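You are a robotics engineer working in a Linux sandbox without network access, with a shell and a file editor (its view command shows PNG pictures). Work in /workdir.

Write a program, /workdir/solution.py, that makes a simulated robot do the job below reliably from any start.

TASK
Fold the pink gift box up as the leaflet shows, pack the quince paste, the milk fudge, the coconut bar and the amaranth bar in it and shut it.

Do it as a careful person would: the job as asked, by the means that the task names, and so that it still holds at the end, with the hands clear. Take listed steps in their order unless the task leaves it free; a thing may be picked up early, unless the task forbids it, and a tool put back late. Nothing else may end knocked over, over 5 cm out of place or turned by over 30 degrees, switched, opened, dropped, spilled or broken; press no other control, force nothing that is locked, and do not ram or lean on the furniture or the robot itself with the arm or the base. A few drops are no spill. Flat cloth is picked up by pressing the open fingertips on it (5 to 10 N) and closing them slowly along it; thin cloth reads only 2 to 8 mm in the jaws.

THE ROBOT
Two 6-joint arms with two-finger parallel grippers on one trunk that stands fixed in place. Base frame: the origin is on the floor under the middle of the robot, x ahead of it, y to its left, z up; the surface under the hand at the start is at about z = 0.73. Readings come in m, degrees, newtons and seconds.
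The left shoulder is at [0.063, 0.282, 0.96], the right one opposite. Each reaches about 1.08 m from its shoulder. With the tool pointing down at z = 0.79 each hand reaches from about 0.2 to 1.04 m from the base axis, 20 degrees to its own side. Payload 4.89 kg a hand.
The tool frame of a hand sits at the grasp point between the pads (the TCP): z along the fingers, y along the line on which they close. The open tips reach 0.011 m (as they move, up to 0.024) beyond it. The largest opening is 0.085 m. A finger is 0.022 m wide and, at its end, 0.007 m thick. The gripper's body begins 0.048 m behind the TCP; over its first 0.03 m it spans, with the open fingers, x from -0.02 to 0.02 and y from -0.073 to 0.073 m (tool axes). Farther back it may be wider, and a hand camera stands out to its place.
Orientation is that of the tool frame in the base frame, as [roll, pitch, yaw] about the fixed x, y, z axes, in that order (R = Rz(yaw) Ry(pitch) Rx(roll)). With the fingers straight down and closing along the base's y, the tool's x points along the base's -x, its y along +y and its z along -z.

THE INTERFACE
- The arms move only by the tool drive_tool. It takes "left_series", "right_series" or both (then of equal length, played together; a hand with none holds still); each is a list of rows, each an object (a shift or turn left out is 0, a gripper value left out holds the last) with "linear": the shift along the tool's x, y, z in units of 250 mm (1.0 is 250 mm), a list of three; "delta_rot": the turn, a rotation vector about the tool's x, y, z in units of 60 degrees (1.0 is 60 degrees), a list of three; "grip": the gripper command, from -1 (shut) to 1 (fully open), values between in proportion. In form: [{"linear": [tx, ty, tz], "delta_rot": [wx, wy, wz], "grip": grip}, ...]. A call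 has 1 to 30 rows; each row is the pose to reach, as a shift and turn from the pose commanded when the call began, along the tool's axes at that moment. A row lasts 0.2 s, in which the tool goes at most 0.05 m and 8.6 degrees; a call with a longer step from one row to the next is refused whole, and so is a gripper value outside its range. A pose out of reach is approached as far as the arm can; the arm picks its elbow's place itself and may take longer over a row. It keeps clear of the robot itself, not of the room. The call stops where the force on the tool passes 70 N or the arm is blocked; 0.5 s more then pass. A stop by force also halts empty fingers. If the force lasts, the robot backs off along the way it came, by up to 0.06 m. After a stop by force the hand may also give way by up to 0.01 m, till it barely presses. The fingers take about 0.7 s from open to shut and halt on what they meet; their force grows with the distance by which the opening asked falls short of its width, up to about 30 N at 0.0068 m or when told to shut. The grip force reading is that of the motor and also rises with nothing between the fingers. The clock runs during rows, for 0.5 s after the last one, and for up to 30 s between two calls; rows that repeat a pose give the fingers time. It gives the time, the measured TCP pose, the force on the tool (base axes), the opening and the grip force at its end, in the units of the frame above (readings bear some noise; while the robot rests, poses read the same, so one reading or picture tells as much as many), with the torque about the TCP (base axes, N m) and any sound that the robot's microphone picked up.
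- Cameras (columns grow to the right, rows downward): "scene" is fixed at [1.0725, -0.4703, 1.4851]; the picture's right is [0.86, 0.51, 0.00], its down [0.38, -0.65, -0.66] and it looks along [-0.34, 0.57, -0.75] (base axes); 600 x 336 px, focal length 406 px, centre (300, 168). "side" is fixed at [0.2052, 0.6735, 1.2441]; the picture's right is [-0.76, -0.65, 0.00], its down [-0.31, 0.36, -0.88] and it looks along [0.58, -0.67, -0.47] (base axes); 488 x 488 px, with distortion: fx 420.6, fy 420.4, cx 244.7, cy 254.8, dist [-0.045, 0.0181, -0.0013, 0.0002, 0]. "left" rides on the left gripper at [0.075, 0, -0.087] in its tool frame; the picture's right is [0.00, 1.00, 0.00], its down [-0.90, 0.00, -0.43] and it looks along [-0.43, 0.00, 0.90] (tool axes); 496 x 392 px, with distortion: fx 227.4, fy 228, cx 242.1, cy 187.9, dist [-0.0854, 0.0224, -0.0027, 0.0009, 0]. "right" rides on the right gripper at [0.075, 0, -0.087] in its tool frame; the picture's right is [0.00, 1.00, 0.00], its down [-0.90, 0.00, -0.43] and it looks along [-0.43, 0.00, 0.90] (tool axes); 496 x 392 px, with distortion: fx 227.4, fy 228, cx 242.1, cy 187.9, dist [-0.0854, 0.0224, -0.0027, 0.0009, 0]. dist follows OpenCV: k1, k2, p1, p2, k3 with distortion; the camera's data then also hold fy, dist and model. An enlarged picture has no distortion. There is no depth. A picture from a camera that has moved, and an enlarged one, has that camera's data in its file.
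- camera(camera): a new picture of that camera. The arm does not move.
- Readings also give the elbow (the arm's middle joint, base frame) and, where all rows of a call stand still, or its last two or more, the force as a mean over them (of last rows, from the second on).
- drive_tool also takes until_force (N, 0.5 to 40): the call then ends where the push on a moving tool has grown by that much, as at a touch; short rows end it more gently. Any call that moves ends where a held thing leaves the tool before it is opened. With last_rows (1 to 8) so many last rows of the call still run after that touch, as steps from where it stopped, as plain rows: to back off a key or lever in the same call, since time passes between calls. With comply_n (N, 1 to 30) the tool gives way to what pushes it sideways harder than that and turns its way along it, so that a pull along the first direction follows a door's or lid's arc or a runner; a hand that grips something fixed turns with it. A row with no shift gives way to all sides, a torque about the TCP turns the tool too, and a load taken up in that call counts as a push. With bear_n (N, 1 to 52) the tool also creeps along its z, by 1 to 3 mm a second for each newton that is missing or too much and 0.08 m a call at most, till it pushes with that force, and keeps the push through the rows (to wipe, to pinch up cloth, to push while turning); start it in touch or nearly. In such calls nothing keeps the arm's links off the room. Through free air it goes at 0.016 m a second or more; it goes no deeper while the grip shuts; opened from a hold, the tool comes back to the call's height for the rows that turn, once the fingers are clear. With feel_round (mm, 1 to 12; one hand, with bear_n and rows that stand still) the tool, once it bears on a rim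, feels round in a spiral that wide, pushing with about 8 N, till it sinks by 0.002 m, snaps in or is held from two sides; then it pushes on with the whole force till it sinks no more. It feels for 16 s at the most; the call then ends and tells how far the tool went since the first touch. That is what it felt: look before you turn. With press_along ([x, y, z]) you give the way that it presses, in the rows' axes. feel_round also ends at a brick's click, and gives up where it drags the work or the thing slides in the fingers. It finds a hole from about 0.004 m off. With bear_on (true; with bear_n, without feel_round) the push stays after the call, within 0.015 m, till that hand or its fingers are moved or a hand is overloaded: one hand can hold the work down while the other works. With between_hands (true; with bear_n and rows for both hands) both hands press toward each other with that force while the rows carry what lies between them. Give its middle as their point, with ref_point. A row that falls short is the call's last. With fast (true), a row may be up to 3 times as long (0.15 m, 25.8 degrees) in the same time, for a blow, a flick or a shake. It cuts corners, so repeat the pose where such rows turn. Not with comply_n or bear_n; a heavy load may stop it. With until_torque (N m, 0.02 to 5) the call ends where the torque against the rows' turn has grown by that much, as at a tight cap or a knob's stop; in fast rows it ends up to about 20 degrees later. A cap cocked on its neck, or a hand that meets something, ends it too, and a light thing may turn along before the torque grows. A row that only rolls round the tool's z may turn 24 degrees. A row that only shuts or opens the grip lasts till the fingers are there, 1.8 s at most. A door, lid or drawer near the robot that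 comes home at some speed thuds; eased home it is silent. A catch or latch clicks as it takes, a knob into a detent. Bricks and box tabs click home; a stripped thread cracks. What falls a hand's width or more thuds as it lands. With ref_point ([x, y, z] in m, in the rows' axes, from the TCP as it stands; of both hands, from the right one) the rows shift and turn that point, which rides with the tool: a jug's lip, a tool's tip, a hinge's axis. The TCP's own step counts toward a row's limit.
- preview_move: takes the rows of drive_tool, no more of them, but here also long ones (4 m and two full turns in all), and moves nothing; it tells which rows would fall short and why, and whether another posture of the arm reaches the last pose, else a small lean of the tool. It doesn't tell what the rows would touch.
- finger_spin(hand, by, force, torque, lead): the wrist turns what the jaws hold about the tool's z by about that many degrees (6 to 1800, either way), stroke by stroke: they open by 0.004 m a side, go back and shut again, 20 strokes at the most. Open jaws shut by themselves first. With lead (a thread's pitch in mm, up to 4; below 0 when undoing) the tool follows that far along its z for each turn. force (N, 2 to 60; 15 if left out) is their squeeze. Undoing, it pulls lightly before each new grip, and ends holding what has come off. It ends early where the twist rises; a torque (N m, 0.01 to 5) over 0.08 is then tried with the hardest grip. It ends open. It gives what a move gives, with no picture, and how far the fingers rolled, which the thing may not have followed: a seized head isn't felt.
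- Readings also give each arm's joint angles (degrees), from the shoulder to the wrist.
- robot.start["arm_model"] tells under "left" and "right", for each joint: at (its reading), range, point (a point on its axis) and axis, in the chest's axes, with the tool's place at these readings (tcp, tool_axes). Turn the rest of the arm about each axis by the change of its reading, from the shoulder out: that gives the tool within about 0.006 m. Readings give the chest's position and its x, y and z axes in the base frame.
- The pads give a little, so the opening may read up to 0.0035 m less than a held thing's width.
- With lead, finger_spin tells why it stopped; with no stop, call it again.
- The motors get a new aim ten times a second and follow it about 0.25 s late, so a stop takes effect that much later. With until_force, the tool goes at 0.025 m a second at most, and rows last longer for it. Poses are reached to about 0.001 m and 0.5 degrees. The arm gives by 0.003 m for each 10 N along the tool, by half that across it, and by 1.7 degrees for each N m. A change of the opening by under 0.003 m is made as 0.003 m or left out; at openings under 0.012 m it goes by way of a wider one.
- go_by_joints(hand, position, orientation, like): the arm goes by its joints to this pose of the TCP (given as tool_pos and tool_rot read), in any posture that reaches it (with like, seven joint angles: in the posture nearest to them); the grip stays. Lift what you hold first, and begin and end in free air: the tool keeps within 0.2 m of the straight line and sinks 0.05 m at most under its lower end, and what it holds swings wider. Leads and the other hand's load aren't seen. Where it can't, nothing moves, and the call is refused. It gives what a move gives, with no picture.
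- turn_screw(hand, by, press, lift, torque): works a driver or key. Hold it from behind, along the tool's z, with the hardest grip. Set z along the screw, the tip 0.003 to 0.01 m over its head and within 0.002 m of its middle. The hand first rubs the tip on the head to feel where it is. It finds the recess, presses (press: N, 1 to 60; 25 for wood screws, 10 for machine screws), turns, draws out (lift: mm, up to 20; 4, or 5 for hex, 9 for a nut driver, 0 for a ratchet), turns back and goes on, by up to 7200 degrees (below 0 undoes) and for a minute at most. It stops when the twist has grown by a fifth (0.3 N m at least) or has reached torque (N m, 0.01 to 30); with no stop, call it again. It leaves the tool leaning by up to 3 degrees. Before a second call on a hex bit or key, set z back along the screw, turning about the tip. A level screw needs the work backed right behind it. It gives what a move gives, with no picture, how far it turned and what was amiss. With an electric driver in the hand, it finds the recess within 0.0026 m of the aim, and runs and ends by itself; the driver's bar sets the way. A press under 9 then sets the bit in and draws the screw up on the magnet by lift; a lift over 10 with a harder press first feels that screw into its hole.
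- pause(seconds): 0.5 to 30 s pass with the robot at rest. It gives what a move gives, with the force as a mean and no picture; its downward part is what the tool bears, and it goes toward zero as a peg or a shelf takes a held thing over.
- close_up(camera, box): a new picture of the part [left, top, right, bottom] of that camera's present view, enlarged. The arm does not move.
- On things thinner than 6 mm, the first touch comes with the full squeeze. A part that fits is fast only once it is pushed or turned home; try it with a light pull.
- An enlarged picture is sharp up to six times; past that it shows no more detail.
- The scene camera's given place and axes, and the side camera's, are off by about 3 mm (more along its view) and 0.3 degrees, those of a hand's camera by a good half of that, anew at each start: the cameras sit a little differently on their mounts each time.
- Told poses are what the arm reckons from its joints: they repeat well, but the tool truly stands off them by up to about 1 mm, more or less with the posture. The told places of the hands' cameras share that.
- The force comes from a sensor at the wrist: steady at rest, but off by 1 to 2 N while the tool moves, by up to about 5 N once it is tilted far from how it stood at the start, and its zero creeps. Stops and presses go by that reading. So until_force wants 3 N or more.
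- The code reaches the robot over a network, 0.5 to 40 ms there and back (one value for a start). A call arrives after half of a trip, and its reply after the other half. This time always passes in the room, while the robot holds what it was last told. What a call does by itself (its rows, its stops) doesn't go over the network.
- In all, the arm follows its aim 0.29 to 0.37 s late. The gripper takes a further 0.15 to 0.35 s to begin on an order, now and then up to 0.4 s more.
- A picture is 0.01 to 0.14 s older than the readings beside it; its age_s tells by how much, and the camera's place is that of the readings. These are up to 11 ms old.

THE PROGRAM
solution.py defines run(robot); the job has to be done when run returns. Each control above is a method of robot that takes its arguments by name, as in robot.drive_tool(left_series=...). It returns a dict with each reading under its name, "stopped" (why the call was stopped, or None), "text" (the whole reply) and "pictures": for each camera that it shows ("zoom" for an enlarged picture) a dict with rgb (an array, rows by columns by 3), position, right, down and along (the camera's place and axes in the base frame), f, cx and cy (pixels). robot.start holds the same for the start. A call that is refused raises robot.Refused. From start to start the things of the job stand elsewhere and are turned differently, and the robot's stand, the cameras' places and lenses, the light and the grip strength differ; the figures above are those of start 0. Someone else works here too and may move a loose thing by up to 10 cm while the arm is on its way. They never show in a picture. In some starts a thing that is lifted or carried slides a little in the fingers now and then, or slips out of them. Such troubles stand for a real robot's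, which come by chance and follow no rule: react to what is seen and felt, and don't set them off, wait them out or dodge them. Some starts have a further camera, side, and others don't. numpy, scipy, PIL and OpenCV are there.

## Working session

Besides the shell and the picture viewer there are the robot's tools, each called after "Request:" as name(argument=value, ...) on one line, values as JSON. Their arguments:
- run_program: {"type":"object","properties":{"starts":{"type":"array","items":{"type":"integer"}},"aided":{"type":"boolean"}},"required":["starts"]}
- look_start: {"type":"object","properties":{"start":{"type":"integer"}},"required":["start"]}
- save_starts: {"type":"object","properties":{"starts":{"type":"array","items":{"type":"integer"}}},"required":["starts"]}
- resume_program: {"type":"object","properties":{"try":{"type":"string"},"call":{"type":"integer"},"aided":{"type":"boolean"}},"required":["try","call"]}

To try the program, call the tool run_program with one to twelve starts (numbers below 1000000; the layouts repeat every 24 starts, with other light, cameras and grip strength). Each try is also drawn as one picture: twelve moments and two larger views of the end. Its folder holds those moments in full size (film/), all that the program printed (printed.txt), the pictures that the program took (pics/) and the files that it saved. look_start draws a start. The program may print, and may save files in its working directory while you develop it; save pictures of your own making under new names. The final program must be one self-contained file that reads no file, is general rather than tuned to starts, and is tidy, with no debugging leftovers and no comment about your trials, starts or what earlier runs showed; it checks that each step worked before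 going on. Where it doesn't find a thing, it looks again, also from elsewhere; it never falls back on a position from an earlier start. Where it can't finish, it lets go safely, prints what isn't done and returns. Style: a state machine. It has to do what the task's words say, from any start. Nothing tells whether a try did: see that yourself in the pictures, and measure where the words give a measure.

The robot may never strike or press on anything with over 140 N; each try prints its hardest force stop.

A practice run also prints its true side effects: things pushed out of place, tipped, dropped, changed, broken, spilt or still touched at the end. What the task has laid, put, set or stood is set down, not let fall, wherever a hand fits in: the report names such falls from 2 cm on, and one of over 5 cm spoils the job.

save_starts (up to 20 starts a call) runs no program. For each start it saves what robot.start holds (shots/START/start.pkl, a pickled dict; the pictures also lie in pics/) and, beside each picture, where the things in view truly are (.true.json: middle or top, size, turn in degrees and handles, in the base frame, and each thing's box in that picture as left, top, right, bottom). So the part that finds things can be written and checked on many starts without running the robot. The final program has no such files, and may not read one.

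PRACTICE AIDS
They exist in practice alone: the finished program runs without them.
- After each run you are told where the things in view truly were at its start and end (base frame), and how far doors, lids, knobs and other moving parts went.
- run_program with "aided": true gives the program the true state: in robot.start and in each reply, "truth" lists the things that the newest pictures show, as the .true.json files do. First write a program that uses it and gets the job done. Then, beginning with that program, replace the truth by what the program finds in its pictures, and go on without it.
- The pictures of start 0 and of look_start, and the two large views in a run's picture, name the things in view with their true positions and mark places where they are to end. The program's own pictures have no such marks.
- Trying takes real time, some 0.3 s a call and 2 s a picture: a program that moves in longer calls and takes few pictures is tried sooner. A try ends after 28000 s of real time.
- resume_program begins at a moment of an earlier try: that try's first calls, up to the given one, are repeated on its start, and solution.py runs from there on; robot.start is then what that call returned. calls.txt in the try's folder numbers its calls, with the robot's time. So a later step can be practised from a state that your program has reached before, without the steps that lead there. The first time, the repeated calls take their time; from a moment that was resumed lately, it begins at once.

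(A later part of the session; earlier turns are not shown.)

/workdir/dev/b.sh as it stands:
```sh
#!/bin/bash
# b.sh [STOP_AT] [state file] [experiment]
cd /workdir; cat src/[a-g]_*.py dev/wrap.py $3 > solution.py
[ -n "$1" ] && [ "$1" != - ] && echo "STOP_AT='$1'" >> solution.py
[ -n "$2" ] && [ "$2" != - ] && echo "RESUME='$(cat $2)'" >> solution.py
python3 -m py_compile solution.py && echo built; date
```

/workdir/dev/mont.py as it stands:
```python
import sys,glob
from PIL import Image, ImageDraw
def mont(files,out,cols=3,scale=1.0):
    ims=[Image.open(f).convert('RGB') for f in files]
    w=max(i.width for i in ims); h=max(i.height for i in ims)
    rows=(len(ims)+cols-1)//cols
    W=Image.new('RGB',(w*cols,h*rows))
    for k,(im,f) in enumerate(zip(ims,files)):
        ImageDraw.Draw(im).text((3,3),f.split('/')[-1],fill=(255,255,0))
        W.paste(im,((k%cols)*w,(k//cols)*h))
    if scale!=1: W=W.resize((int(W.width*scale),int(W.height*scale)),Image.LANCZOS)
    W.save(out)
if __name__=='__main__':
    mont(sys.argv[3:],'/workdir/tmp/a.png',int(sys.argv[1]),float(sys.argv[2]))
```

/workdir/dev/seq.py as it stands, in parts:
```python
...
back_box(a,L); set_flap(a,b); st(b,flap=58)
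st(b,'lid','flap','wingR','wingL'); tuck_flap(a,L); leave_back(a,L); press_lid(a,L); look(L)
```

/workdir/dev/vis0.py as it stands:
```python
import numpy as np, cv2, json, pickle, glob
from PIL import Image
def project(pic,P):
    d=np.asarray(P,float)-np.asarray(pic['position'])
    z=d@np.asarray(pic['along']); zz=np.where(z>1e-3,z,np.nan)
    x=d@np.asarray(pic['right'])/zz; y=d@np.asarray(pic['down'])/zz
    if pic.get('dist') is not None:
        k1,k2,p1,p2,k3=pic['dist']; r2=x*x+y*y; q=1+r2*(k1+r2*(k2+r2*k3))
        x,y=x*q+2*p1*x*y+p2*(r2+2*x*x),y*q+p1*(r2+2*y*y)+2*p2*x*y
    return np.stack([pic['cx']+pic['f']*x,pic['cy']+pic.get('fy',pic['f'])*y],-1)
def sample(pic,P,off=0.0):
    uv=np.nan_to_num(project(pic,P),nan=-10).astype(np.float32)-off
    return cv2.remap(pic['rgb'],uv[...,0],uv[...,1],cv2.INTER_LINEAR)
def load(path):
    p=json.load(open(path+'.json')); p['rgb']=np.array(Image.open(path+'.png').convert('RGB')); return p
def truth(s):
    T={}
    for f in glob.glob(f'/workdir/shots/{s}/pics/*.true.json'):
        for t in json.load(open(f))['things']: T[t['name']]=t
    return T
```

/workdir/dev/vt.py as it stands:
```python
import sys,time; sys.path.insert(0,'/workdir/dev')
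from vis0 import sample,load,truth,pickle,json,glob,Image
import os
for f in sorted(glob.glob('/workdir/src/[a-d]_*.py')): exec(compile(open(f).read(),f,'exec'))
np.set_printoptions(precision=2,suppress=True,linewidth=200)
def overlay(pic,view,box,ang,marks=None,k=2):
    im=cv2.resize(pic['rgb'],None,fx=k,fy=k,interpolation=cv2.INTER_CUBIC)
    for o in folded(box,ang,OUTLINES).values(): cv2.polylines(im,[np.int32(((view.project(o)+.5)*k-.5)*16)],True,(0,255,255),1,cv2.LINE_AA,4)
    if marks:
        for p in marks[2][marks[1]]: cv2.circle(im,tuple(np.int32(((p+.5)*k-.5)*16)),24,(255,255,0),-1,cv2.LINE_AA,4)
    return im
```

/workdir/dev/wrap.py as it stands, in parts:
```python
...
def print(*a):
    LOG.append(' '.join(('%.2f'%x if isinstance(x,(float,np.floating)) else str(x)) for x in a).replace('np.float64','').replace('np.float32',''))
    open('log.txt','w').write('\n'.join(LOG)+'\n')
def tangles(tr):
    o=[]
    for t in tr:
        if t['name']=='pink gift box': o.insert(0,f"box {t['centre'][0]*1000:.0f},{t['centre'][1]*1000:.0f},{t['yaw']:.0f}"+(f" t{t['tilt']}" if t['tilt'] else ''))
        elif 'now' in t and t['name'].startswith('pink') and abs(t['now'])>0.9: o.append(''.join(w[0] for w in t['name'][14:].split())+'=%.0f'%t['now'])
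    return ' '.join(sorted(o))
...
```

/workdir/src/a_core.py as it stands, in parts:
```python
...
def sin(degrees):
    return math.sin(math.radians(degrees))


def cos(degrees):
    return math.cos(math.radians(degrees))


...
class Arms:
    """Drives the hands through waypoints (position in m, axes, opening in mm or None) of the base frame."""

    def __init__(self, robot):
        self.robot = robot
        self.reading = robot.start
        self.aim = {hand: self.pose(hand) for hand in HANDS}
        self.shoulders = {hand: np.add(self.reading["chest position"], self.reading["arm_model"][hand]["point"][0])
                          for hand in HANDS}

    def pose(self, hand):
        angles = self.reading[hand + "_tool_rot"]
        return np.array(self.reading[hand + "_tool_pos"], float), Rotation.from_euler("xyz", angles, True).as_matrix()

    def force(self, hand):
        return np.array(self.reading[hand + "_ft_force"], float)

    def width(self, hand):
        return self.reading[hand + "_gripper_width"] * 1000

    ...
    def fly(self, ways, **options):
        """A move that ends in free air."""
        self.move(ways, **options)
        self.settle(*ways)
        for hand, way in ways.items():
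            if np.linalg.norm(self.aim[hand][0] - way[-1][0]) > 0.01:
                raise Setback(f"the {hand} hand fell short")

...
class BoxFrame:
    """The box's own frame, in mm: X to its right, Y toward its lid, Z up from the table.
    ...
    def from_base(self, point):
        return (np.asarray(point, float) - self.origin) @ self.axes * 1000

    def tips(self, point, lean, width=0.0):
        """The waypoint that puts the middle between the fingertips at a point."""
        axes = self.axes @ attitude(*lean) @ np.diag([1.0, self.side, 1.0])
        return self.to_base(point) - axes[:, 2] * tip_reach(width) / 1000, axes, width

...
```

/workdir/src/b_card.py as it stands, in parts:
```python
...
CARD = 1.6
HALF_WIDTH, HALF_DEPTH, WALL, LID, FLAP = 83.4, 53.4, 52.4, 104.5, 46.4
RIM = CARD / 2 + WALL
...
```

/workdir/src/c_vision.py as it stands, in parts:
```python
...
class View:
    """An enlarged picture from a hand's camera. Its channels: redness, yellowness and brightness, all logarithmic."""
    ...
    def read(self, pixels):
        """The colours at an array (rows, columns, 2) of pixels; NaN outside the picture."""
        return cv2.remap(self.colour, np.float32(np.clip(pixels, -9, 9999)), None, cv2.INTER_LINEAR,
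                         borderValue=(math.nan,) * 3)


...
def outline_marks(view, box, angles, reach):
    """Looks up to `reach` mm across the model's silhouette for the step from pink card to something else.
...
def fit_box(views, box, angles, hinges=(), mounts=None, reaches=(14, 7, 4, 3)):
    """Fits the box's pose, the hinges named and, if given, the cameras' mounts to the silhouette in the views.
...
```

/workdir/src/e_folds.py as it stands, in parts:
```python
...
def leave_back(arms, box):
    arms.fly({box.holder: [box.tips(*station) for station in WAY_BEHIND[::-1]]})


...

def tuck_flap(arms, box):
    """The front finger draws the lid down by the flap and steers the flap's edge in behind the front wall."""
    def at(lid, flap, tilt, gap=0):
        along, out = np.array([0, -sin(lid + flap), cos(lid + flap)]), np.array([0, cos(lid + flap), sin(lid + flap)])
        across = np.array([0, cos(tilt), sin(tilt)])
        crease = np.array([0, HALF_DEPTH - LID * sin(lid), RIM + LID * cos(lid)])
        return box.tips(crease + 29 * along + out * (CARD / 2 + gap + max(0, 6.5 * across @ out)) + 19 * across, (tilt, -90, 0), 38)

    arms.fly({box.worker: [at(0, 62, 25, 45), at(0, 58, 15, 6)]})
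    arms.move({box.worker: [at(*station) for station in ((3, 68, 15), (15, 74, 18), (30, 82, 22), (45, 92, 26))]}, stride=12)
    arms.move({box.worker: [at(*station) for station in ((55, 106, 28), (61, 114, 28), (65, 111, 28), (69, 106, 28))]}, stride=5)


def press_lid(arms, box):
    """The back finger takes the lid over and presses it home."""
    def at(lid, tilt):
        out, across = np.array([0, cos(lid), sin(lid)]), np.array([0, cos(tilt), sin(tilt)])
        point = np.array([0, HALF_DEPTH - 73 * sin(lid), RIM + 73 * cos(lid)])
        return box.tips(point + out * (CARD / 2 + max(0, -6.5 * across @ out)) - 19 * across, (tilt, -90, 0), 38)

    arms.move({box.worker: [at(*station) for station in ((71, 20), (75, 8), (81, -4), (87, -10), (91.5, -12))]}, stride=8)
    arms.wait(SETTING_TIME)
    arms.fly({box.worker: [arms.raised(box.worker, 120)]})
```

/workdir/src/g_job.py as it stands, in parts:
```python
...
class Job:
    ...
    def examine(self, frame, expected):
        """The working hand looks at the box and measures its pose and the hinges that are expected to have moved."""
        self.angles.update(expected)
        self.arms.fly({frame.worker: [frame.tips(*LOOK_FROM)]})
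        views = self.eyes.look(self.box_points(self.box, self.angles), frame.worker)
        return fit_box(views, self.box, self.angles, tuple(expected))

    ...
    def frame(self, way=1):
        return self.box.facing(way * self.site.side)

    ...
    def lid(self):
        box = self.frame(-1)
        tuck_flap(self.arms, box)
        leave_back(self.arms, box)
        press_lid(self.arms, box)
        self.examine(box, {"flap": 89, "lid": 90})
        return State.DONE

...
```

Request:
resume_program(try="041_start9", call=97, aided=true)

```text
start 9: the program ran to its end; ended at 636 s after 294 calls; force stops 0; side effects: none; picture: runs/043_start9/film.png
truly, at the start (base frame, m): pink gift box middle [0.826, -0.011, 0.731], turned 96.0 degrees; quince paste middle [0.624, 0.314, 0.739], turned 10.0 degrees; pink gift box inside top [0.822, -0.012, 0.732], turned 96.0 degrees; milk fudge middle [0.802, -0.267, 0.739], turned 130.0 degrees; coconut bar middle [0.626, -0.275, 0.739], turned -68.0 degrees; amaranth bar middle [0.679, 0.181, 0.739], turned -30.0 degrees; brass wing nut middle [0.74, 0.397, 0.83], turned -90.0 degrees; pink gift box left lid wing middle [0.678, -0.125, 0.731], turned to 0.0 degrees (shut 90.0, open 0.0); pink gift box tuck flap middle [0.595, -0.037, 0.731], turned to -0.0 degrees (shut 90.0, open 0.0); mill bridge middle [0.74, 0.461, 0.819], turned -90.0 degrees; pink gift box lid middle [0.669, -0.029, 0.731], turned to -0.0 degrees (shut 90.0, open 0.0); brass wing nut middle [0.74, 0.525, 0.83], turned -90.0 degrees; pink gift box left back ear middle [0.76, -0.126, 0.731], turned to 0.0 degrees (shut 90.0, open 0.0); new grinding disc middle [0.82, 0.321, 0.742], turned -90.0 degrees; pink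 gift box back wall middle [0.747, -0.02, 0.731], turned to -0.0 degrees (shut 90.0, open 0.0); pink gift box right lid wing middle [0.657, 0.067, 0.731], turned to 0.0 degrees (shut 90.0, open 0.0)
truly, at the end (base frame, m): pink gift box middle [0.59, -0.003, 0.731], turned -91.0 degrees; quince paste middle [0.612, 0.038, 0.741], turned 89.0 degrees; pink gift box inside top [0.594, -0.003, 0.732], turned -91.0 degrees; milk fudge middle [0.61, -0.038, 0.741], turned 90.0 degrees; coconut bar middle [0.568, -0.042, 0.741], turned -91.0 degrees; amaranth bar middle [0.57, 0.035, 0.741], turned -90.0 degrees; pink gift box right lid wing middle [0.586, -0.081, 0.797], turned to 87.7 degrees (shut 90.0, open 0.0); pink gift box right wall top middle [0.589, -0.087, 0.783], turned to 91.6 degrees (shut 90.0, open 0.0); pink gift box left lid wing middle [0.588, 0.075, 0.797], turned to 87.7 degrees (shut 90.0, open 0.0); pink gift box left wall top middle [0.592, 0.081, 0.783], turned to 90.9 degrees (shut 90.0, open 0.0); pink gift box right back ear middle [0.619, -0.087, 0.755], turned to 89.5 degrees (shut 90.0, open 0.0); pink gift box right outer wall middle [0.589, -0.089, 0.757], turned to 89.5 degrees (shut 90.0, open 0.0); pink gift box right inner wall middle [0.589, -0.084, 0.757], turned to 87.8 degrees (shut 90.0, open 0.0); pink gift box right front ear middle [0.559, -0.086, 0.755], turned to 89.5 degrees (shut 90.0, open 0.0); pink gift box left outer wall middle [0.592, 0.083, 0.757], turned to 89.5 degrees (shut 90.0, open 0.0); pink gift box left inner wall middle [0.592, 0.078, 0.757], turned to 88.5 degrees (shut 90.0, open 0.0)
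truly, parts that move: pink gift box left lid wing turns from 90 (shut) to 0 (open) degrees: 0 at the start, 0 to 139.3 on the way, 87.7 at the end; pink gift box tuck flap turns from 90 (shut) to 0 (open) degrees: -0 at the start, -0.1 to 102 on the way, 50.4 at the end; pink gift box lid turns from 90 (shut) to 0 (open) degrees: -0 at the start, -37.3 to 87.3 on the way, 54.8 at the end; pink gift box left back ear turns from 90 (shut) to 0 (open) degrees: 0 at the start, -28.2 to 150.5 on the way, 89.5 at the end; pink gift box back wall turns from 90 (shut) to 0 (open) degrees: -0 at the start, -0.5 to 150.3 on the way, 91.5 at the end; pink gift box right lid wing turns from 90 (shut) to 0 (open) degrees: 0 at the start, 0 to 145.4 on the way, 87.7 at the end; pink gift box left front ear turns from 90 (shut) to 0 (open) degrees: 0.1 at the start, -39 to 158.8 on the way, 89.5 at the end; pink gift box left outer wall turns from 90 (shut) to 0 (open) degrees: 0.1 at the start, 0 to 90.5 on the way, 89.5 at the end
```

```bash
cd /workdir; cat $(ls -d runs/* | tail -1)/log.txt | grep -v "^   site\|^agreem" | cut -c1-260
```

```text
[0s #99] DRAG box 692.3,47.0,173.5 | T box 692,47,173
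hover 0.65 [0.54 0.01 0.  ] -0.02
   drag 0.34 0.55 to [647.04  33.58 730.  ] 221.74
[139s #109] SURVEY box 692.3,47.0,173.5 | T box 692,47,173
[144s #114] DRAG box 643.3,38.7,-143.8 | T box 643,39,-144
hover 0.72 [ 0.17 -0.09  0.  ] 0.05
   drag 0.52 0.33 to [636.87  20.36 730.  ] -116.90
[161s #124] SURVEY box 643.3,38.7,-143.8 | T box 643,39,-144
[166s #129] DRAG box 638.3,21.4,-118.4 | T box 638,21,-119
hover 0.61 [ 0.34 -0.51  0.  ] -0.07
   drag 0.50 0.54 to [542.   0. 730.] -90.00
[183s #139] SURVEY box 638.3,21.4,-118.4 | T box 638,21,-119
[188s #144] DRAG box 558.5,4.8,-94.9 | T box 558,5,-95
hover 0.61 [-0.52 -0.32  0.  ] 0.05
   drag 0.56 0.17 to [542.   0. 730.] -90.00
[205s #154] SURVEY box 558.5,4.8,-94.9 | T box 558,5,-95
inspect 0.87 {'left': array([-0.56,  0.27,  2.59,  0.09,  0.1 ,  0.04]), 'right': array([-0.32, -2.75,  0.62,  0.25,  0.01,  0.09])}
[220s #169] BACK_WALL box 544.6,1.1,-91.1 | T box 545,1,-91
   exam 183 542.5,2.2,-90.9 bw=81 l=-8 0.59 | T box 542,1,-91 bw=83 l=-17 lbe=-12
[253s #183] FRONT_WALL box 544.6,1.1,-91.1 | T box 542,1,-91 bw=83 
   exam 193 547.4,1.8,-91.2 fw=85 0.44 | T box 544,1,-90 bw=82 fw=88 l=-17 lbe=-12 lfe=-17
[283s #197] EARS box 544.6,1.1,-91.1 | T box 544,1,-90 bw=82 
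   exam 200 548.9,-0.6,-89.7  0.33 | T box 545,0,-91 bw=82 fw=90 l=-17 lfe=-17 rbe=-12 rfe=-17
   exam 211 545.2,-0.2,-91.0 lfe=90 lbe=90 0.34 | T box 545,0,-91 bw=77 fw=90 l=-17 lbe=88 lfe=93 rbe=-12 rfe=-17
   exam 218 544.5,1.7,-91.3  0.44 | T box 545,0,-91 bw=77 fw=90 l=-17 lbe=88 lfe=93 rfe=-17
   exam 229 544.8,1.4,-91.3 rfe=90 rbe=90 0.51 | T box 545,0,-91 bw=76 fw=90 l=-17 lbe=88 lfe=93 rbe=88 rfe=93
[357s #229] SIDE_WALLS box 544.6,1.1,-91.1 | T box 545,0,-91 bw=76 
   exam 237 544.9,0.8,-91.3 bw=86 l=2 0.80 | T box 545,0,-91 bw=86 fw=90 l=1 lbe=88 lfe=93 rfe=93
thickness 6.50
   ! 246 press_side_wall/bear  heard: click, click
clicked True
   exam 250 544.3,0.5,-91.6 row=88 rwt=90 riw=90 0.60 | T box 545,0,-91 bw=87 fw=90 lbe=88 lfe=93 rfe=90 riw=88
   exam 257 545.9,-0.4,-90.8 bw=89 l=-1 0.63 | T box 545,0,-91 bw=87 fw=90 lfe=93 rbe=89 rfe=90 riw=88 row=90 rwt=92
thickness 6.50
   ! 266 press_side_wall/bear  heard: click, click
clicked True
   exam 270 545.3,0.3,-90.6 low=88 lwt=90 liw=90 0.49 | T box 546,0,-92 bw=89 fw=90 lfe=90 rbe=90 rfe=90 riw=88 row=90 rwt=92
[429s #270] SLIDE box 544.6,1.1,-91.1 | T box 546,0,-92 bw=89 
   exam 276 590.1,-0.4,-92.6 l=7 0.69 | T box 589,-2,-92 lfe=90 low=90 lwt=91 rbe=90 riw=88 row=90 rwt=92 tf=1
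[439s #277] PACK box 587.6,0.3,-91.1 | T box 589,-2,-92 bw=89
   ! 288 pick_up/close_on_sweet stopped in row 1 (left hand): the held thing left the tool; the commanded pose is now the measured one
   pick 289 quince paste left 58.00 20 (array([624., 313.]), -168) w=52.7 F=1.7 | T ([0.624, 0.314, 0.739], 10.0) [-0.21 -0.98  9.  ]
packed quince paste (array([37.02, 25.46,  0.  ]), (-91.14489651619988), (0.58929217))
[465s #296] PACK box 587.6,0.3,-91.1 | T box 589,-1,-92 bw=89
   pick 306 milk fudge right 58.00 20 (array([ 803., -266.]), -51) w=56.4 F=2.7 | T ([0.802, -0.267, 0.739], 130.0) [ 0.15 -1.41  9.  ]
packed milk fudge (array([36.02, 23.52,  0.  ]), (-91.14489651619988), (0.6199223))
[486s #313] PACK box 587.6,0.3,-91.1 | T box 589,-1,-92 bw=89
   pick 323 coconut bar right 58.00 6 (array([ 627., -274.]), -69) w=58.3 F=9.3 | T ([0.626, -0.275, 0.739], -68.0) [ 0.58 -1.29  9.  ]
packed coconut bar (array([ 35. , -16.5,   0. ]), (-91.14489651619988), (0.88133585))
[506s #330] PACK box 587.6,0.3,-91.1 | T box 589,-1,-92 bw=89
   pick 340 amaranth bar left 58.00 6 (array([716., 263.]), -90) w=56.4 F=4.3 | T ([0.715, 0.264, 0.739], -90.0) [-1. -1.  9.]
packed amaranth bar (array([ 36.  , -16.52,   0.  ]), (-91.14489651619988), (0.41252422))
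[527s #347] WINGS box 587.6,0.3,-91.1 | T box 589,-1,-92 bw=89
   exam 350 587.7,-0.6,-91.2 l=6 0.88 | T box 589,-1,-92 rbe=90 rfe=90 riw=88 row=90 rwt=92 tf=1
   exam 359 588.8,-1.1,-90.3 lw=84 0.48 | T box 588,-1,-91 bw=90 llw=81 lwt=91 rbe=90 riw=88 row=90 rwt=92
   exam 370 588.0,-0.5,-92.9 rw=84 0.51 | T box 587,-1,-91 bw=90 lbe=90 liw=88 llw=81 low=90 lwt=91 rlw=84 rwt=92 tf=1
[583s #370] FLAP box 587.6,0.3,-91.1 | T box 587,-1,-91 bw=90
   exam 380 588.6,-2.5,-90.4 f=58 l=6 0.65 | T box 588,-3,-91 bw=90 lbe=90 liw=88 llw=81 rbe=90 riw=88 rlw=84 row=90 rwt=92
[610s #380] LID box 587.6,0.3,-91.1 | T box 588,-3,-91 bw=90
   ! 385 lid/press_lid stopped in row 3 (left hand): the held thing left the tool; the commanded pose is now the measured one
   exam 391 587.4,-1.5,-92.5 f=89 l=90 0.39 | T box 590,-3,-91 liw=88 llw=88 low=90 lwt=91 rbe=90 rfe=90 riw=88 rlw=88 row=90 rwt=92
[636s #391] end
```

```bash
cd /workdir; d=runs/043_start9; python3 - <<'E'
import json
R=json.load(open('/workdir/runs/043_start9/looks.json'))
print([(r['n'],r['hand'][0],r['by'][0]) for r in R if r['n']>169])
E
ls $d/pics | grep png | tail -34 | tr '\n' ' '; python3 dev/mont.py 4 0.8 $(ls $d/pics/*zoom.png | tail -28 | sed -n '1p;2p;4p;6p;7p;8p;10p;11p;12p;13p;14p;23p;25p;26p;27p;28p')
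```

```text
[(183, 'r', 'logged_examine'), (193, 'r', 'logged_examine'), (200, 'l', 'logged_examine'), (211, 'l', 'logged_examine'), (218, 'r', 'logged_examine'), (229, 'r', 'logged_examine'), (237, 'r', 'logged_examine'), (250, 'r', 'logged_examine'), (257, 'l', 'logged_examine'), (270, 'l', 'logged_examine'), (276, 'r', 'logged_examine'), (281, 'l', 'logged_pick'), (284, 'l', 'logged_pick'), (295, 'l', 'wrapper'), (300, 'r', 'logged_pick'), (303, 'r', 'logged_pick'), (312, 'r', 'wrapper'), (317, 'r', 'logged_pick'), (320, 'r', 'logged_pick'), (329, 'r', 'wrapper'), (334, 'l', 'logged_pick'), (337, 'l', 'logged_pick'), (346, 'l', 'wrapper'), (350, 'r', 'logged_examine'), (359, 'l', 'logged_examine'), (370, 'r', 'logged_examine'), (380, 'l', 'logged_examine'), (391, 'l', 'logged_examine')]
186_zoom.png 188_zoom.png 191_zoom.png 194_zoom.png 197_zoom.png 199_zoom.png 215_zoom.png 227_zoom.png 235_zoom.png 247_zoom.png 255_zoom.png 268_zoom.png 276_zoom.png 290_zoom.png 298_zoom.png 312_zoom.png 318_zoom.png 324_zoom.png 327_zoom.png 338_zoom.png 344_zoom.png 347_zoom.png 356_zoom.png 361_zoom.png 365_zoom.png 374_zoom.png 379_zoom.png 382_zoom.png 392_zoom.png 396_zoom.png 406_zoom.png 418_zoom.png 428_zoom.png 440_zoom.png 
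```

View /workdir/tmp/a.png

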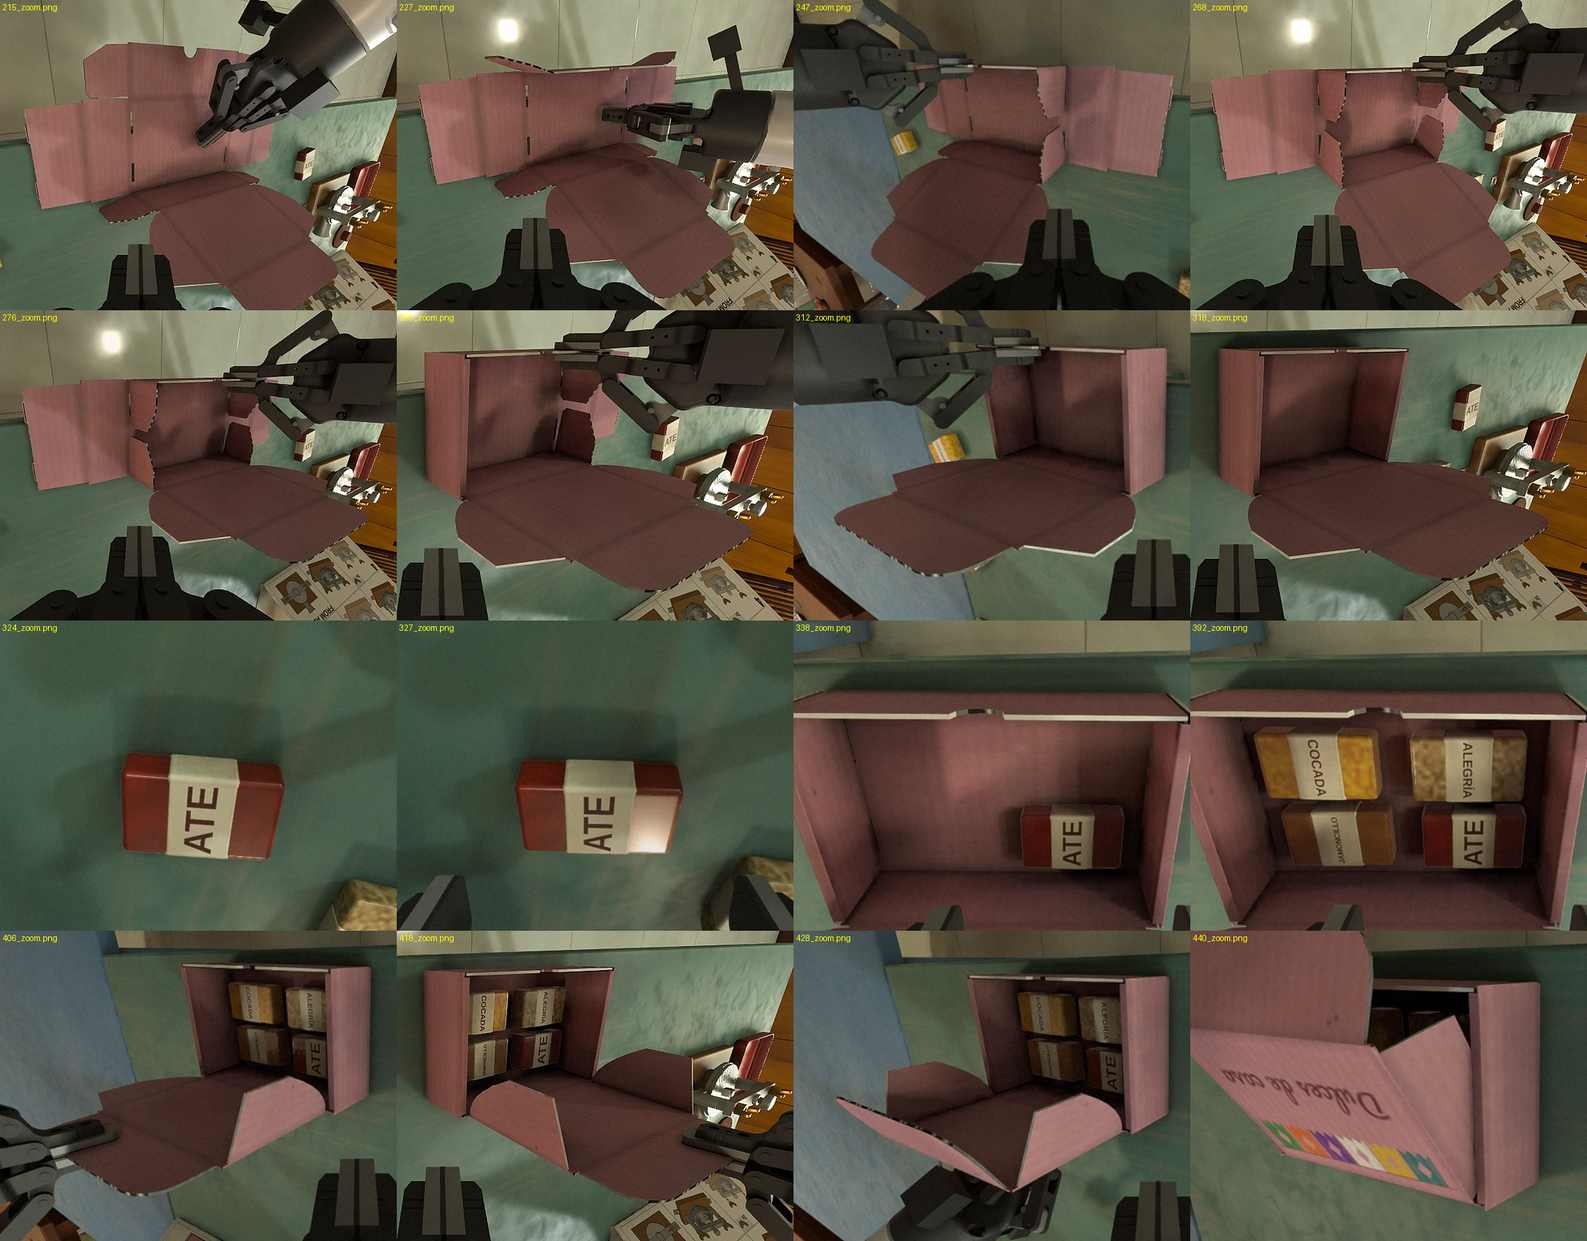

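```bash
cd /workdir; python3 - <<'E'
p='src/e_folds.py'; s=open(p).read()
old=s[s.index('def tuck_flap'):s.index('def press_lid')]
new='''def tuck_flap(arms, box, lid, flap):
    """One finger draws the lid down by the flap; with the other on the lid, it steers the flap in behind the front wall."""
    def at(lid, flap, gap=0.0):
        down_flap, down_lid = np.array([0, -sin(lid + flap), cos(lid + flap)]), np.array([0, sin(lid), -cos(lid)])
        out = np.array([0, cos(lid + flap), sin(lid + flap)])
        on_flap = 29 * down_flap + out * CARD / 2
        from_lid = on_flap - np.array([0, cos(lid), sin(lid)]) * CARD / 2
        chord = down_lid * (from_lid @ down_lid + math.sqrt(38 ** 2 - np.cross(from_lid, down_lid)[0] ** 2)) - from_lid
        tilt = max(math.degrees(math.atan2(chord[2], chord[1])), 15 - lid / 4, 4)
        across = np.array([0, cos(tilt), sin(tilt)])
        crease = np.array([0, HALF_DEPTH, RIM]) - LID * down_lid
        return box.tips(crease + on_flap + out * (gap + max(0, 6.5 * across @ out)) + 19 * across, (tilt, -90, 0), 38)

    arms.fly({box.worker: [at(lid, flap, 45), at(lid, flap, 8)]})
    drawing = ((3, 68), (15, 74), (30, 84), (45, 96))
    arms.move({box.worker: [at(max(lid, angle), bend) for angle, bend in drawing]}, stride=12)
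    steering = ((55, 110), (61, 117), (65, 116), (69, 110))
    arms.move({box.worker: [at(max(lid, angle), bend) for angle, bend in steering]}, stride=5)


'''
open(p,'w').write(s.replace(old,new))
p='src/g_job.py'; s=open(p).read()
s=s.replace("tuck_flap(self.arms, box)","tuck_flap(self.arms, box, 0, 58)")
open(p,'w').write(s)
E
sed -i 's/tuck_flap(a,L)/tuck_flap(a,L,0,58)/' dev/seq.py
cat > dev/x2.py <<'E'
def experiment(job,spy):
    arms=job.arms; box=job.frame(-1); mv=arms.move
    def move(ways,**k):
        (h,way),=ways.items()
        if h!=box.worker or k.get('stride',45)>12 or len(way)>6: return mv(ways,**k)
        for wp in way:
            mv({h:[wp]},**k); spy.camera(camera='scene'); print(box.from_base(arms.pose(h)[0]),arms.force(h),arms.width(h),' '.join(x for x in tangles(spy.truth).split() if x.startswith(('l=','tf','bw','fw')) or ',' in x))
    arms.move=move
    tuck_flap(arms,box,0,58); leave_back(arms,box); press_lid(arms,box); arms.move=mv
    job.examine(box,{"flap":89,"lid":90}); spy.camera(camera='scene'); print(tangles(spy.truth))
E
dev/b.sh - runs/043_start9/state_380.b64 dev/x2.py; wc -l runs/043_start9/calls.txt; tail -13 runs/043_start9/calls.txt
```

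```text
built
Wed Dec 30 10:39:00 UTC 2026
391 runs/043_start9/calls.txt
379 609.6 s pause
380 609.6 s close_up
381 613.3 s drive_tool
382 616.1 s drive_tool
383 619.2 s drive_tool
384 622.0 s drive_tool
385 623.3 s drive_tool
386 625.1 s drive_tool
387 630.6 s pause
388 631.9 s drive_tool
389 634.9 s drive_tool
390 635.9 s pause
391 635.9 s close_up
```

Request:
resume_program(try="043_start9", call=380, aided=true)

```text
start 9: the program ran to its end; ended at 641 s after 36 calls; force stops 0; side effects: none; picture: runs/044_start9/film.png
truly, at the start (base frame, m): pink gift box middle [0.826, -0.011, 0.731], turned 96.0 degrees; quince paste middle [0.624, 0.314, 0.739], turned 10.0 degrees; pink gift box inside top [0.822, -0.012, 0.732], turned 96.0 degrees; milk fudge middle [0.802, -0.267, 0.739], turned 130.0 degrees; coconut bar middle [0.626, -0.275, 0.739], turned -68.0 degrees; amaranth bar middle [0.679, 0.181, 0.739], turned -30.0 degrees; brass wing nut middle [0.74, 0.397, 0.83], turned -90.0 degrees; pink gift box left lid wing middle [0.678, -0.125, 0.731], turned to 0.0 degrees (shut 90.0, open 0.0); pink gift box tuck flap middle [0.595, -0.037, 0.731], turned to -0.0 degrees (shut 90.0, open 0.0); mill bridge middle [0.74, 0.461, 0.819], turned -90.0 degrees; pink gift box lid middle [0.669, -0.029, 0.731], turned to -0.0 degrees (shut 90.0, open 0.0); brass wing nut middle [0.74, 0.525, 0.83], turned -90.0 degrees; pink gift box left back ear middle [0.76, -0.126, 0.731], turned to 0.0 degrees (shut 90.0, open 0.0); new grinding disc middle [0.82, 0.321, 0.742], turned -90.0 degrees; pink gift box back wall middle [0.747, -0.02, 0.731], turned to -0.0 degrees (shut 90.0, open 0.0); pink gift box right lid wing middle [0.657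, 0.067, 0.731], turned to 0.0 degrees (shut 90.0, open 0.0)
truly, at the end (base frame, m): pink gift box middle [0.588, -0.003, 0.731], turned -91.0 degrees; quince paste middle [0.61, 0.037, 0.741], turned 89.0 degrees; pink gift box inside top [0.592, -0.003, 0.732], turned -91.0 degrees; milk fudge middle [0.607, -0.038, 0.741], turned 90.0 degrees; coconut bar middle [0.566, -0.042, 0.741], turned -92.0 degrees; amaranth bar middle [0.568, 0.035, 0.741], turned -91.0 degrees; pink gift box right wall top middle [0.586, -0.087, 0.783], turned to 92.2 degrees (shut 90.0, open 0.0); pink gift box right back ear middle [0.616, -0.087, 0.755], turned to 89.5 degrees (shut 90.0, open 0.0); pink gift box left wall top middle [0.589, 0.081, 0.783], turned to 90.9 degrees (shut 90.0, open 0.0); pink gift box right outer wall middle [0.586, -0.089, 0.757], turned to 89.5 degrees (shut 90.0, open 0.0); pink gift box right lid wing middle [0.585, -0.081, 0.763], turned to 87.9 degrees (shut 90.0, open 0.0); pink gift box right inner wall middle [0.586, -0.084, 0.757], turned to 87.8 degrees (shut 90.0, open 0.0); pink gift box right front ear middle [0.556, -0.086, 0.756], turned to 89.5 degrees (shut 90.0, open 0.0); pink gift box left outer wall middle [0.589, 0.083, 0.757], turned to 89.5 degrees (shut 90.0, open 0.0); pink gift box left lid wing middle [0.588, 0.075, 0.763], turned to 88.6 degrees (shut 90.0, open 0.0); pink gift box left inner wall middle [0.589, 0.078, 0.757], turned to 88.5 degrees (shut 90.0, open 0.0)
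truly, parts that move: pink gift box left lid wing turns from 90 (shut) to 0 (open) degrees: 0 at the start, 0 to 139.3 on the way, 88.6 at the end; pink gift box tuck flap turns from 90 (shut) to 0 (open) degrees: -0 at the start, -0.1 to 109.8 on the way, 89.8 at the end; pink gift box lid turns from 90 (shut) to 0 (open) degrees: -0 at the start, -37.3 to 89.8 on the way, 89.8 at the end; pink gift box left back ear turns from 90 (shut) to 0 (open) degrees: 0 at the start, -28.2 to 150.5 on the way, 89.5 at the end; pink gift box back wall turns from 90 (shut) to 0 (open) degrees: -0 at the start, -0.5 to 150.3 on the way, 91.2 at the end; pink gift box right lid wing turns from 90 (shut) to 0 (open) degrees: 0 at the start, 0 to 145.4 on the way, 87.9 at the end; pink gift box left front ear turns from 90 (shut) to 0 (open) degrees: 0.1 at the start, -39 to 158.8 on the way, 89.5 at the end; pink gift box left outer wall turns from 90 (shut) to 0 (open) degrees: 0.1 at the start, 0 to 90.5 on the way, 89.5 at the end
```

```bash
cd /workdir; cat $(ls -d runs/* | tail -1)/log.txt | cut -c1-260
```

```text
[  0.63  34.38 197.4 ] [-0.8 -0.2  0.7] 38.10 588,-3,-91 bw=90 l=3 tf=69
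[  0.17  11.28 182.4 ] [-0.2  0.6  0.7] 38.10 588,-3,-91 bw=91 l=14 tf=75
[  0.14  -9.92 157.2 ] [-0.6  0.8  1.7] 38.10 588,-3,-91 bw=92 l=27 tf=85
[  0.17 -23.53 130.9 ] [-1.6 -0.4  2.9] 38.70 588,-3,-91 bw=91 fw=90 l=42 tf=93
[  0.68 -28.14 112.5 ] [-2.3 -0.4  2.8] 38.70 590,-3,-91 bw=91 fw=90 l=54 tf=102
[  0.57 -28.63 102.  ] [-2.6  2.   1.9] 38.40 590,-3,-91 bw=91 fw=90 l=61 tf=110
[  0.59 -32.84  96.7 ] [-2.1  1.   2.2] 38.40 590,-3,-91 bw=91 fw=90 l=64 tf=109
[  0.55 -39.84  90.1 ] [-1.4  1.5  1.9] 38.40 590,-3,-91 bw=92 fw=90 l=68 tf=104
[  0.32 -41.03  92.  ] [-0.6 -0.5  1.2] 38.10 589,-3,-91 fw=90 l=69 tf=103
[  0.76 -38.94  92.8 ] [-0.3  0.7  1.5] 38.10 588,-3,-91 fw=90 l=73 tf=102
[  0.81 -36.74  89.1 ] [-0.1  0.1  1.5] 38.10 588,-3,-91 fw=90 l=80 tf=98
[  0.55 -34.74  84.1 ] [ 0.7 -0.3 -0.7] 38.10 588,-3,-91 bw=91 fw=89 l=86 tf=94
[  0.47 -33.73  80.2 ] [1.3 1.  0.5] 38.10 588,-3,-91 bw=91 fw=89 l=90 tf=90
   exam 415 587.9,-2.6,-89.9 f=89 l=90 0.60 | T box 588,-3,-91 liw=88 llw=89 low=90 lwt=91 rbe=90 rfe=90 riw=88 rlw=88 row=90 rwt=92
box 588,-3,-91 liw=88 llw=89 low=90 lwt=91 rbe=90 rfe=90 riw=88 rlw=88 row=90 rwt=92
[640s #416] end
```

```bash
cd /workdir; cat > dev/ev.py <<'E'
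exec(open('/workdir/dev/vt.py').read())
def short(n): return ''.join(w[0] for w in n.split())
def tname(n): return n[14:].replace('lid wing','wing').replace('tuck flap','flap')
def records(run,by=None):
    R=json.load(open(f'{run}/looks.json')); Z=sorted(glob.glob(f'{run}/pics/*_zoom.json'),key=lambda f:int(os.path.basename(f).split('_')[0])); Z=[(f,json.load(open(f))['position']) for f in Z]
    k=len(Z)-1; out=[]
    for r in R[::-1]:
        while k>=0 and np.abs(np.array(Z[k][1])-r['position']).max()>1e-6: k-=1
        if k<0: break
        r['file']=Z[k][0][:-5]; k-=1; out.insert(0,r)
    ang={}; box=None
    for r in out:
        r['seen']=set()
        for t in r['truth']:
            if t['name']=='pink gift box': box=BoxFrame((*t['centre'][:2],.73),t['yaw'])
            elif t['name'].startswith('pink') and 'now' in t: ang[tname(t['name'])]=t['now']; r['seen'].add(tname(t['name']))
        r['tbox']=box; r['tang']=dict(ang)
    out=[r for r in out if by is None or by in r['by'][0] or by in r['by'][1]]
    for r in out:
        r['pic']=load(r['file']); r['view']=View(r['hand'],r['pic'],np.array(r['mount'])); r['b']=r['box'] and BoxFrame(*r['box'])
    return out
def sheet(ims,cols=3,scale=1):
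    h=max(i.shape[0] for i in ims); w=max(i.shape[1] for i in ims); W=np.zeros((h*((len(ims)+cols-1)//cols),w*cols,3),np.uint8)
    for k,i in enumerate(ims): W[k//cols*h:k//cols*h+i.shape[0],k%cols*w:k%cols*w+i.shape[1]]=i
    Image.fromarray(cv2.resize(W,None,fx=scale,fy=scale,interpolation=cv2.INTER_AREA)).save('/workdir/tmp/a.png')
E
cat > /tmp/e1.py <<'E'
exec(open('/workdir/dev/ev.py').read())
R=records('runs/043_start9','examine'); ims=[]
for r in R:
    v=r['view']; ta=r['tang']; b,a,s=fit_box([v],r['b'],ta)
    print(r['n'],r['hand'],(b.origin-r['tbox'].origin)[:2]*1000,round(b.yaw,1),r['tbox'].yaw,round(s,2),len(r['seen']),' '.join(f'{short(n)}={x:.0f}' for n,x in ta.items() if abs(x)>1))
    if r['n'] in (183,211,229,270,380,391): ims.append(overlay(r['pic'],v,b,ta,outline_marks(v,b,ta,3)))
sheet(ims,3,0.6)
E
python3 /tmp/e1.py
```

```text
183 right [0.22 1.43] -90.8 -91.0 0.76 10 l=-17 lbe=-12 bw=83
193 right [-0.29  0.96] -90.0 -90.0 0.78 10 lfe=-17 l=-17 fw=88 lbe=-12 bw=82
200 left [-1.19 -0.66] -91.3 -91.0 0.69 10 lfe=-17 l=-17 fw=90 lbe=-12 rbe=-12 rfe=-17 bw=82
211 left [-0.99  0.1 ] -91.3 -91.0 0.74 10 lfe=93 l=-17 fw=90 lbe=88 rbe=-12 rfe=-17 bw=77
218 right [-0.52  1.47] -91.3 -91.0 0.78 10 lfe=93 l=-17 fw=90 lbe=88 rbe=-12 rfe=-17 bw=77
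229 right [-0.4   1.04] -91.2 -91.0 0.81 10 lfe=93 l=-17 fw=90 lbe=88 rbe=88 rfe=93 bw=76
237 right [-0.2   0.88] -91.3 -91.0 0.81 10 lfe=93 l=1 fw=90 lbe=88 rbe=88 rfe=93 bw=86
250 right [-0.74  0.94] -91.5 -91.0 0.64 10 lfe=93 fw=90 lbe=88 riw=88 rbe=88 rfe=90 bw=87
257 left [-0.82 -0.11] -91.2 -91.0 0.79 10 lfe=93 fw=90 lbe=88 riw=88 rwt=92 row=90 rbe=89 rfe=90 bw=87
270 left [-1.86 -0.46] -91.3 -92.0 0.69 10 lfe=90 fw=90 lbe=88 riw=88 rwt=92 row=90 rbe=90 rfe=90 bw=89
276 right [-0.94  1.28] -91.4 -92.0 0.84 10 lfe=90 low=90 lwt=91 fw=90 lbe=88 riw=88 rwt=92 row=90 rbe=90 rfe=90 bw=89
350 right [-1.36  0.28] -91.5 -92.0 0.89 9 lfe=90 low=90 lwt=91 liw=89 fw=90 lbe=90 riw=88 rwt=92 row=90 rbe=90 rfe=90 bw=89
359 left [-0.85  0.49] -91.6 -91.0 0.76 10 lfe=90 low=90 lwt=91 liw=89 fw=90 lbe=90 lw=81 riw=88 rwt=92 row=90 rbe=90 rfe=90 bw=90
370 right [ 0.13 -0.08] -92.1 -91.0 0.72 10 lfe=90 f=1 low=90 lwt=91 rw=84 liw=88 fw=90 lbe=90 lw=81 riw=88 rwt=92 row=90 rbe=90 rfe=90 bw=90
380 left [-0.19  0.96] -91.1 -91.0 0.67 10 lfe=90 f=1 low=90 lwt=91 rw=84 liw=88 fw=90 lbe=90 lw=81 riw=88 rwt=92 row=90 rbe=90 rfe=90 bw=90
391 left [0.12 0.91] -90.8 -91.0 0.46 10 lfe=90 f=1 low=90 lwt=91 rw=88 liw=88 fw=90 lbe=90 lw=88 riw=88 rwt=92 row=90 rbe=90 rfe=90 bw=90
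```

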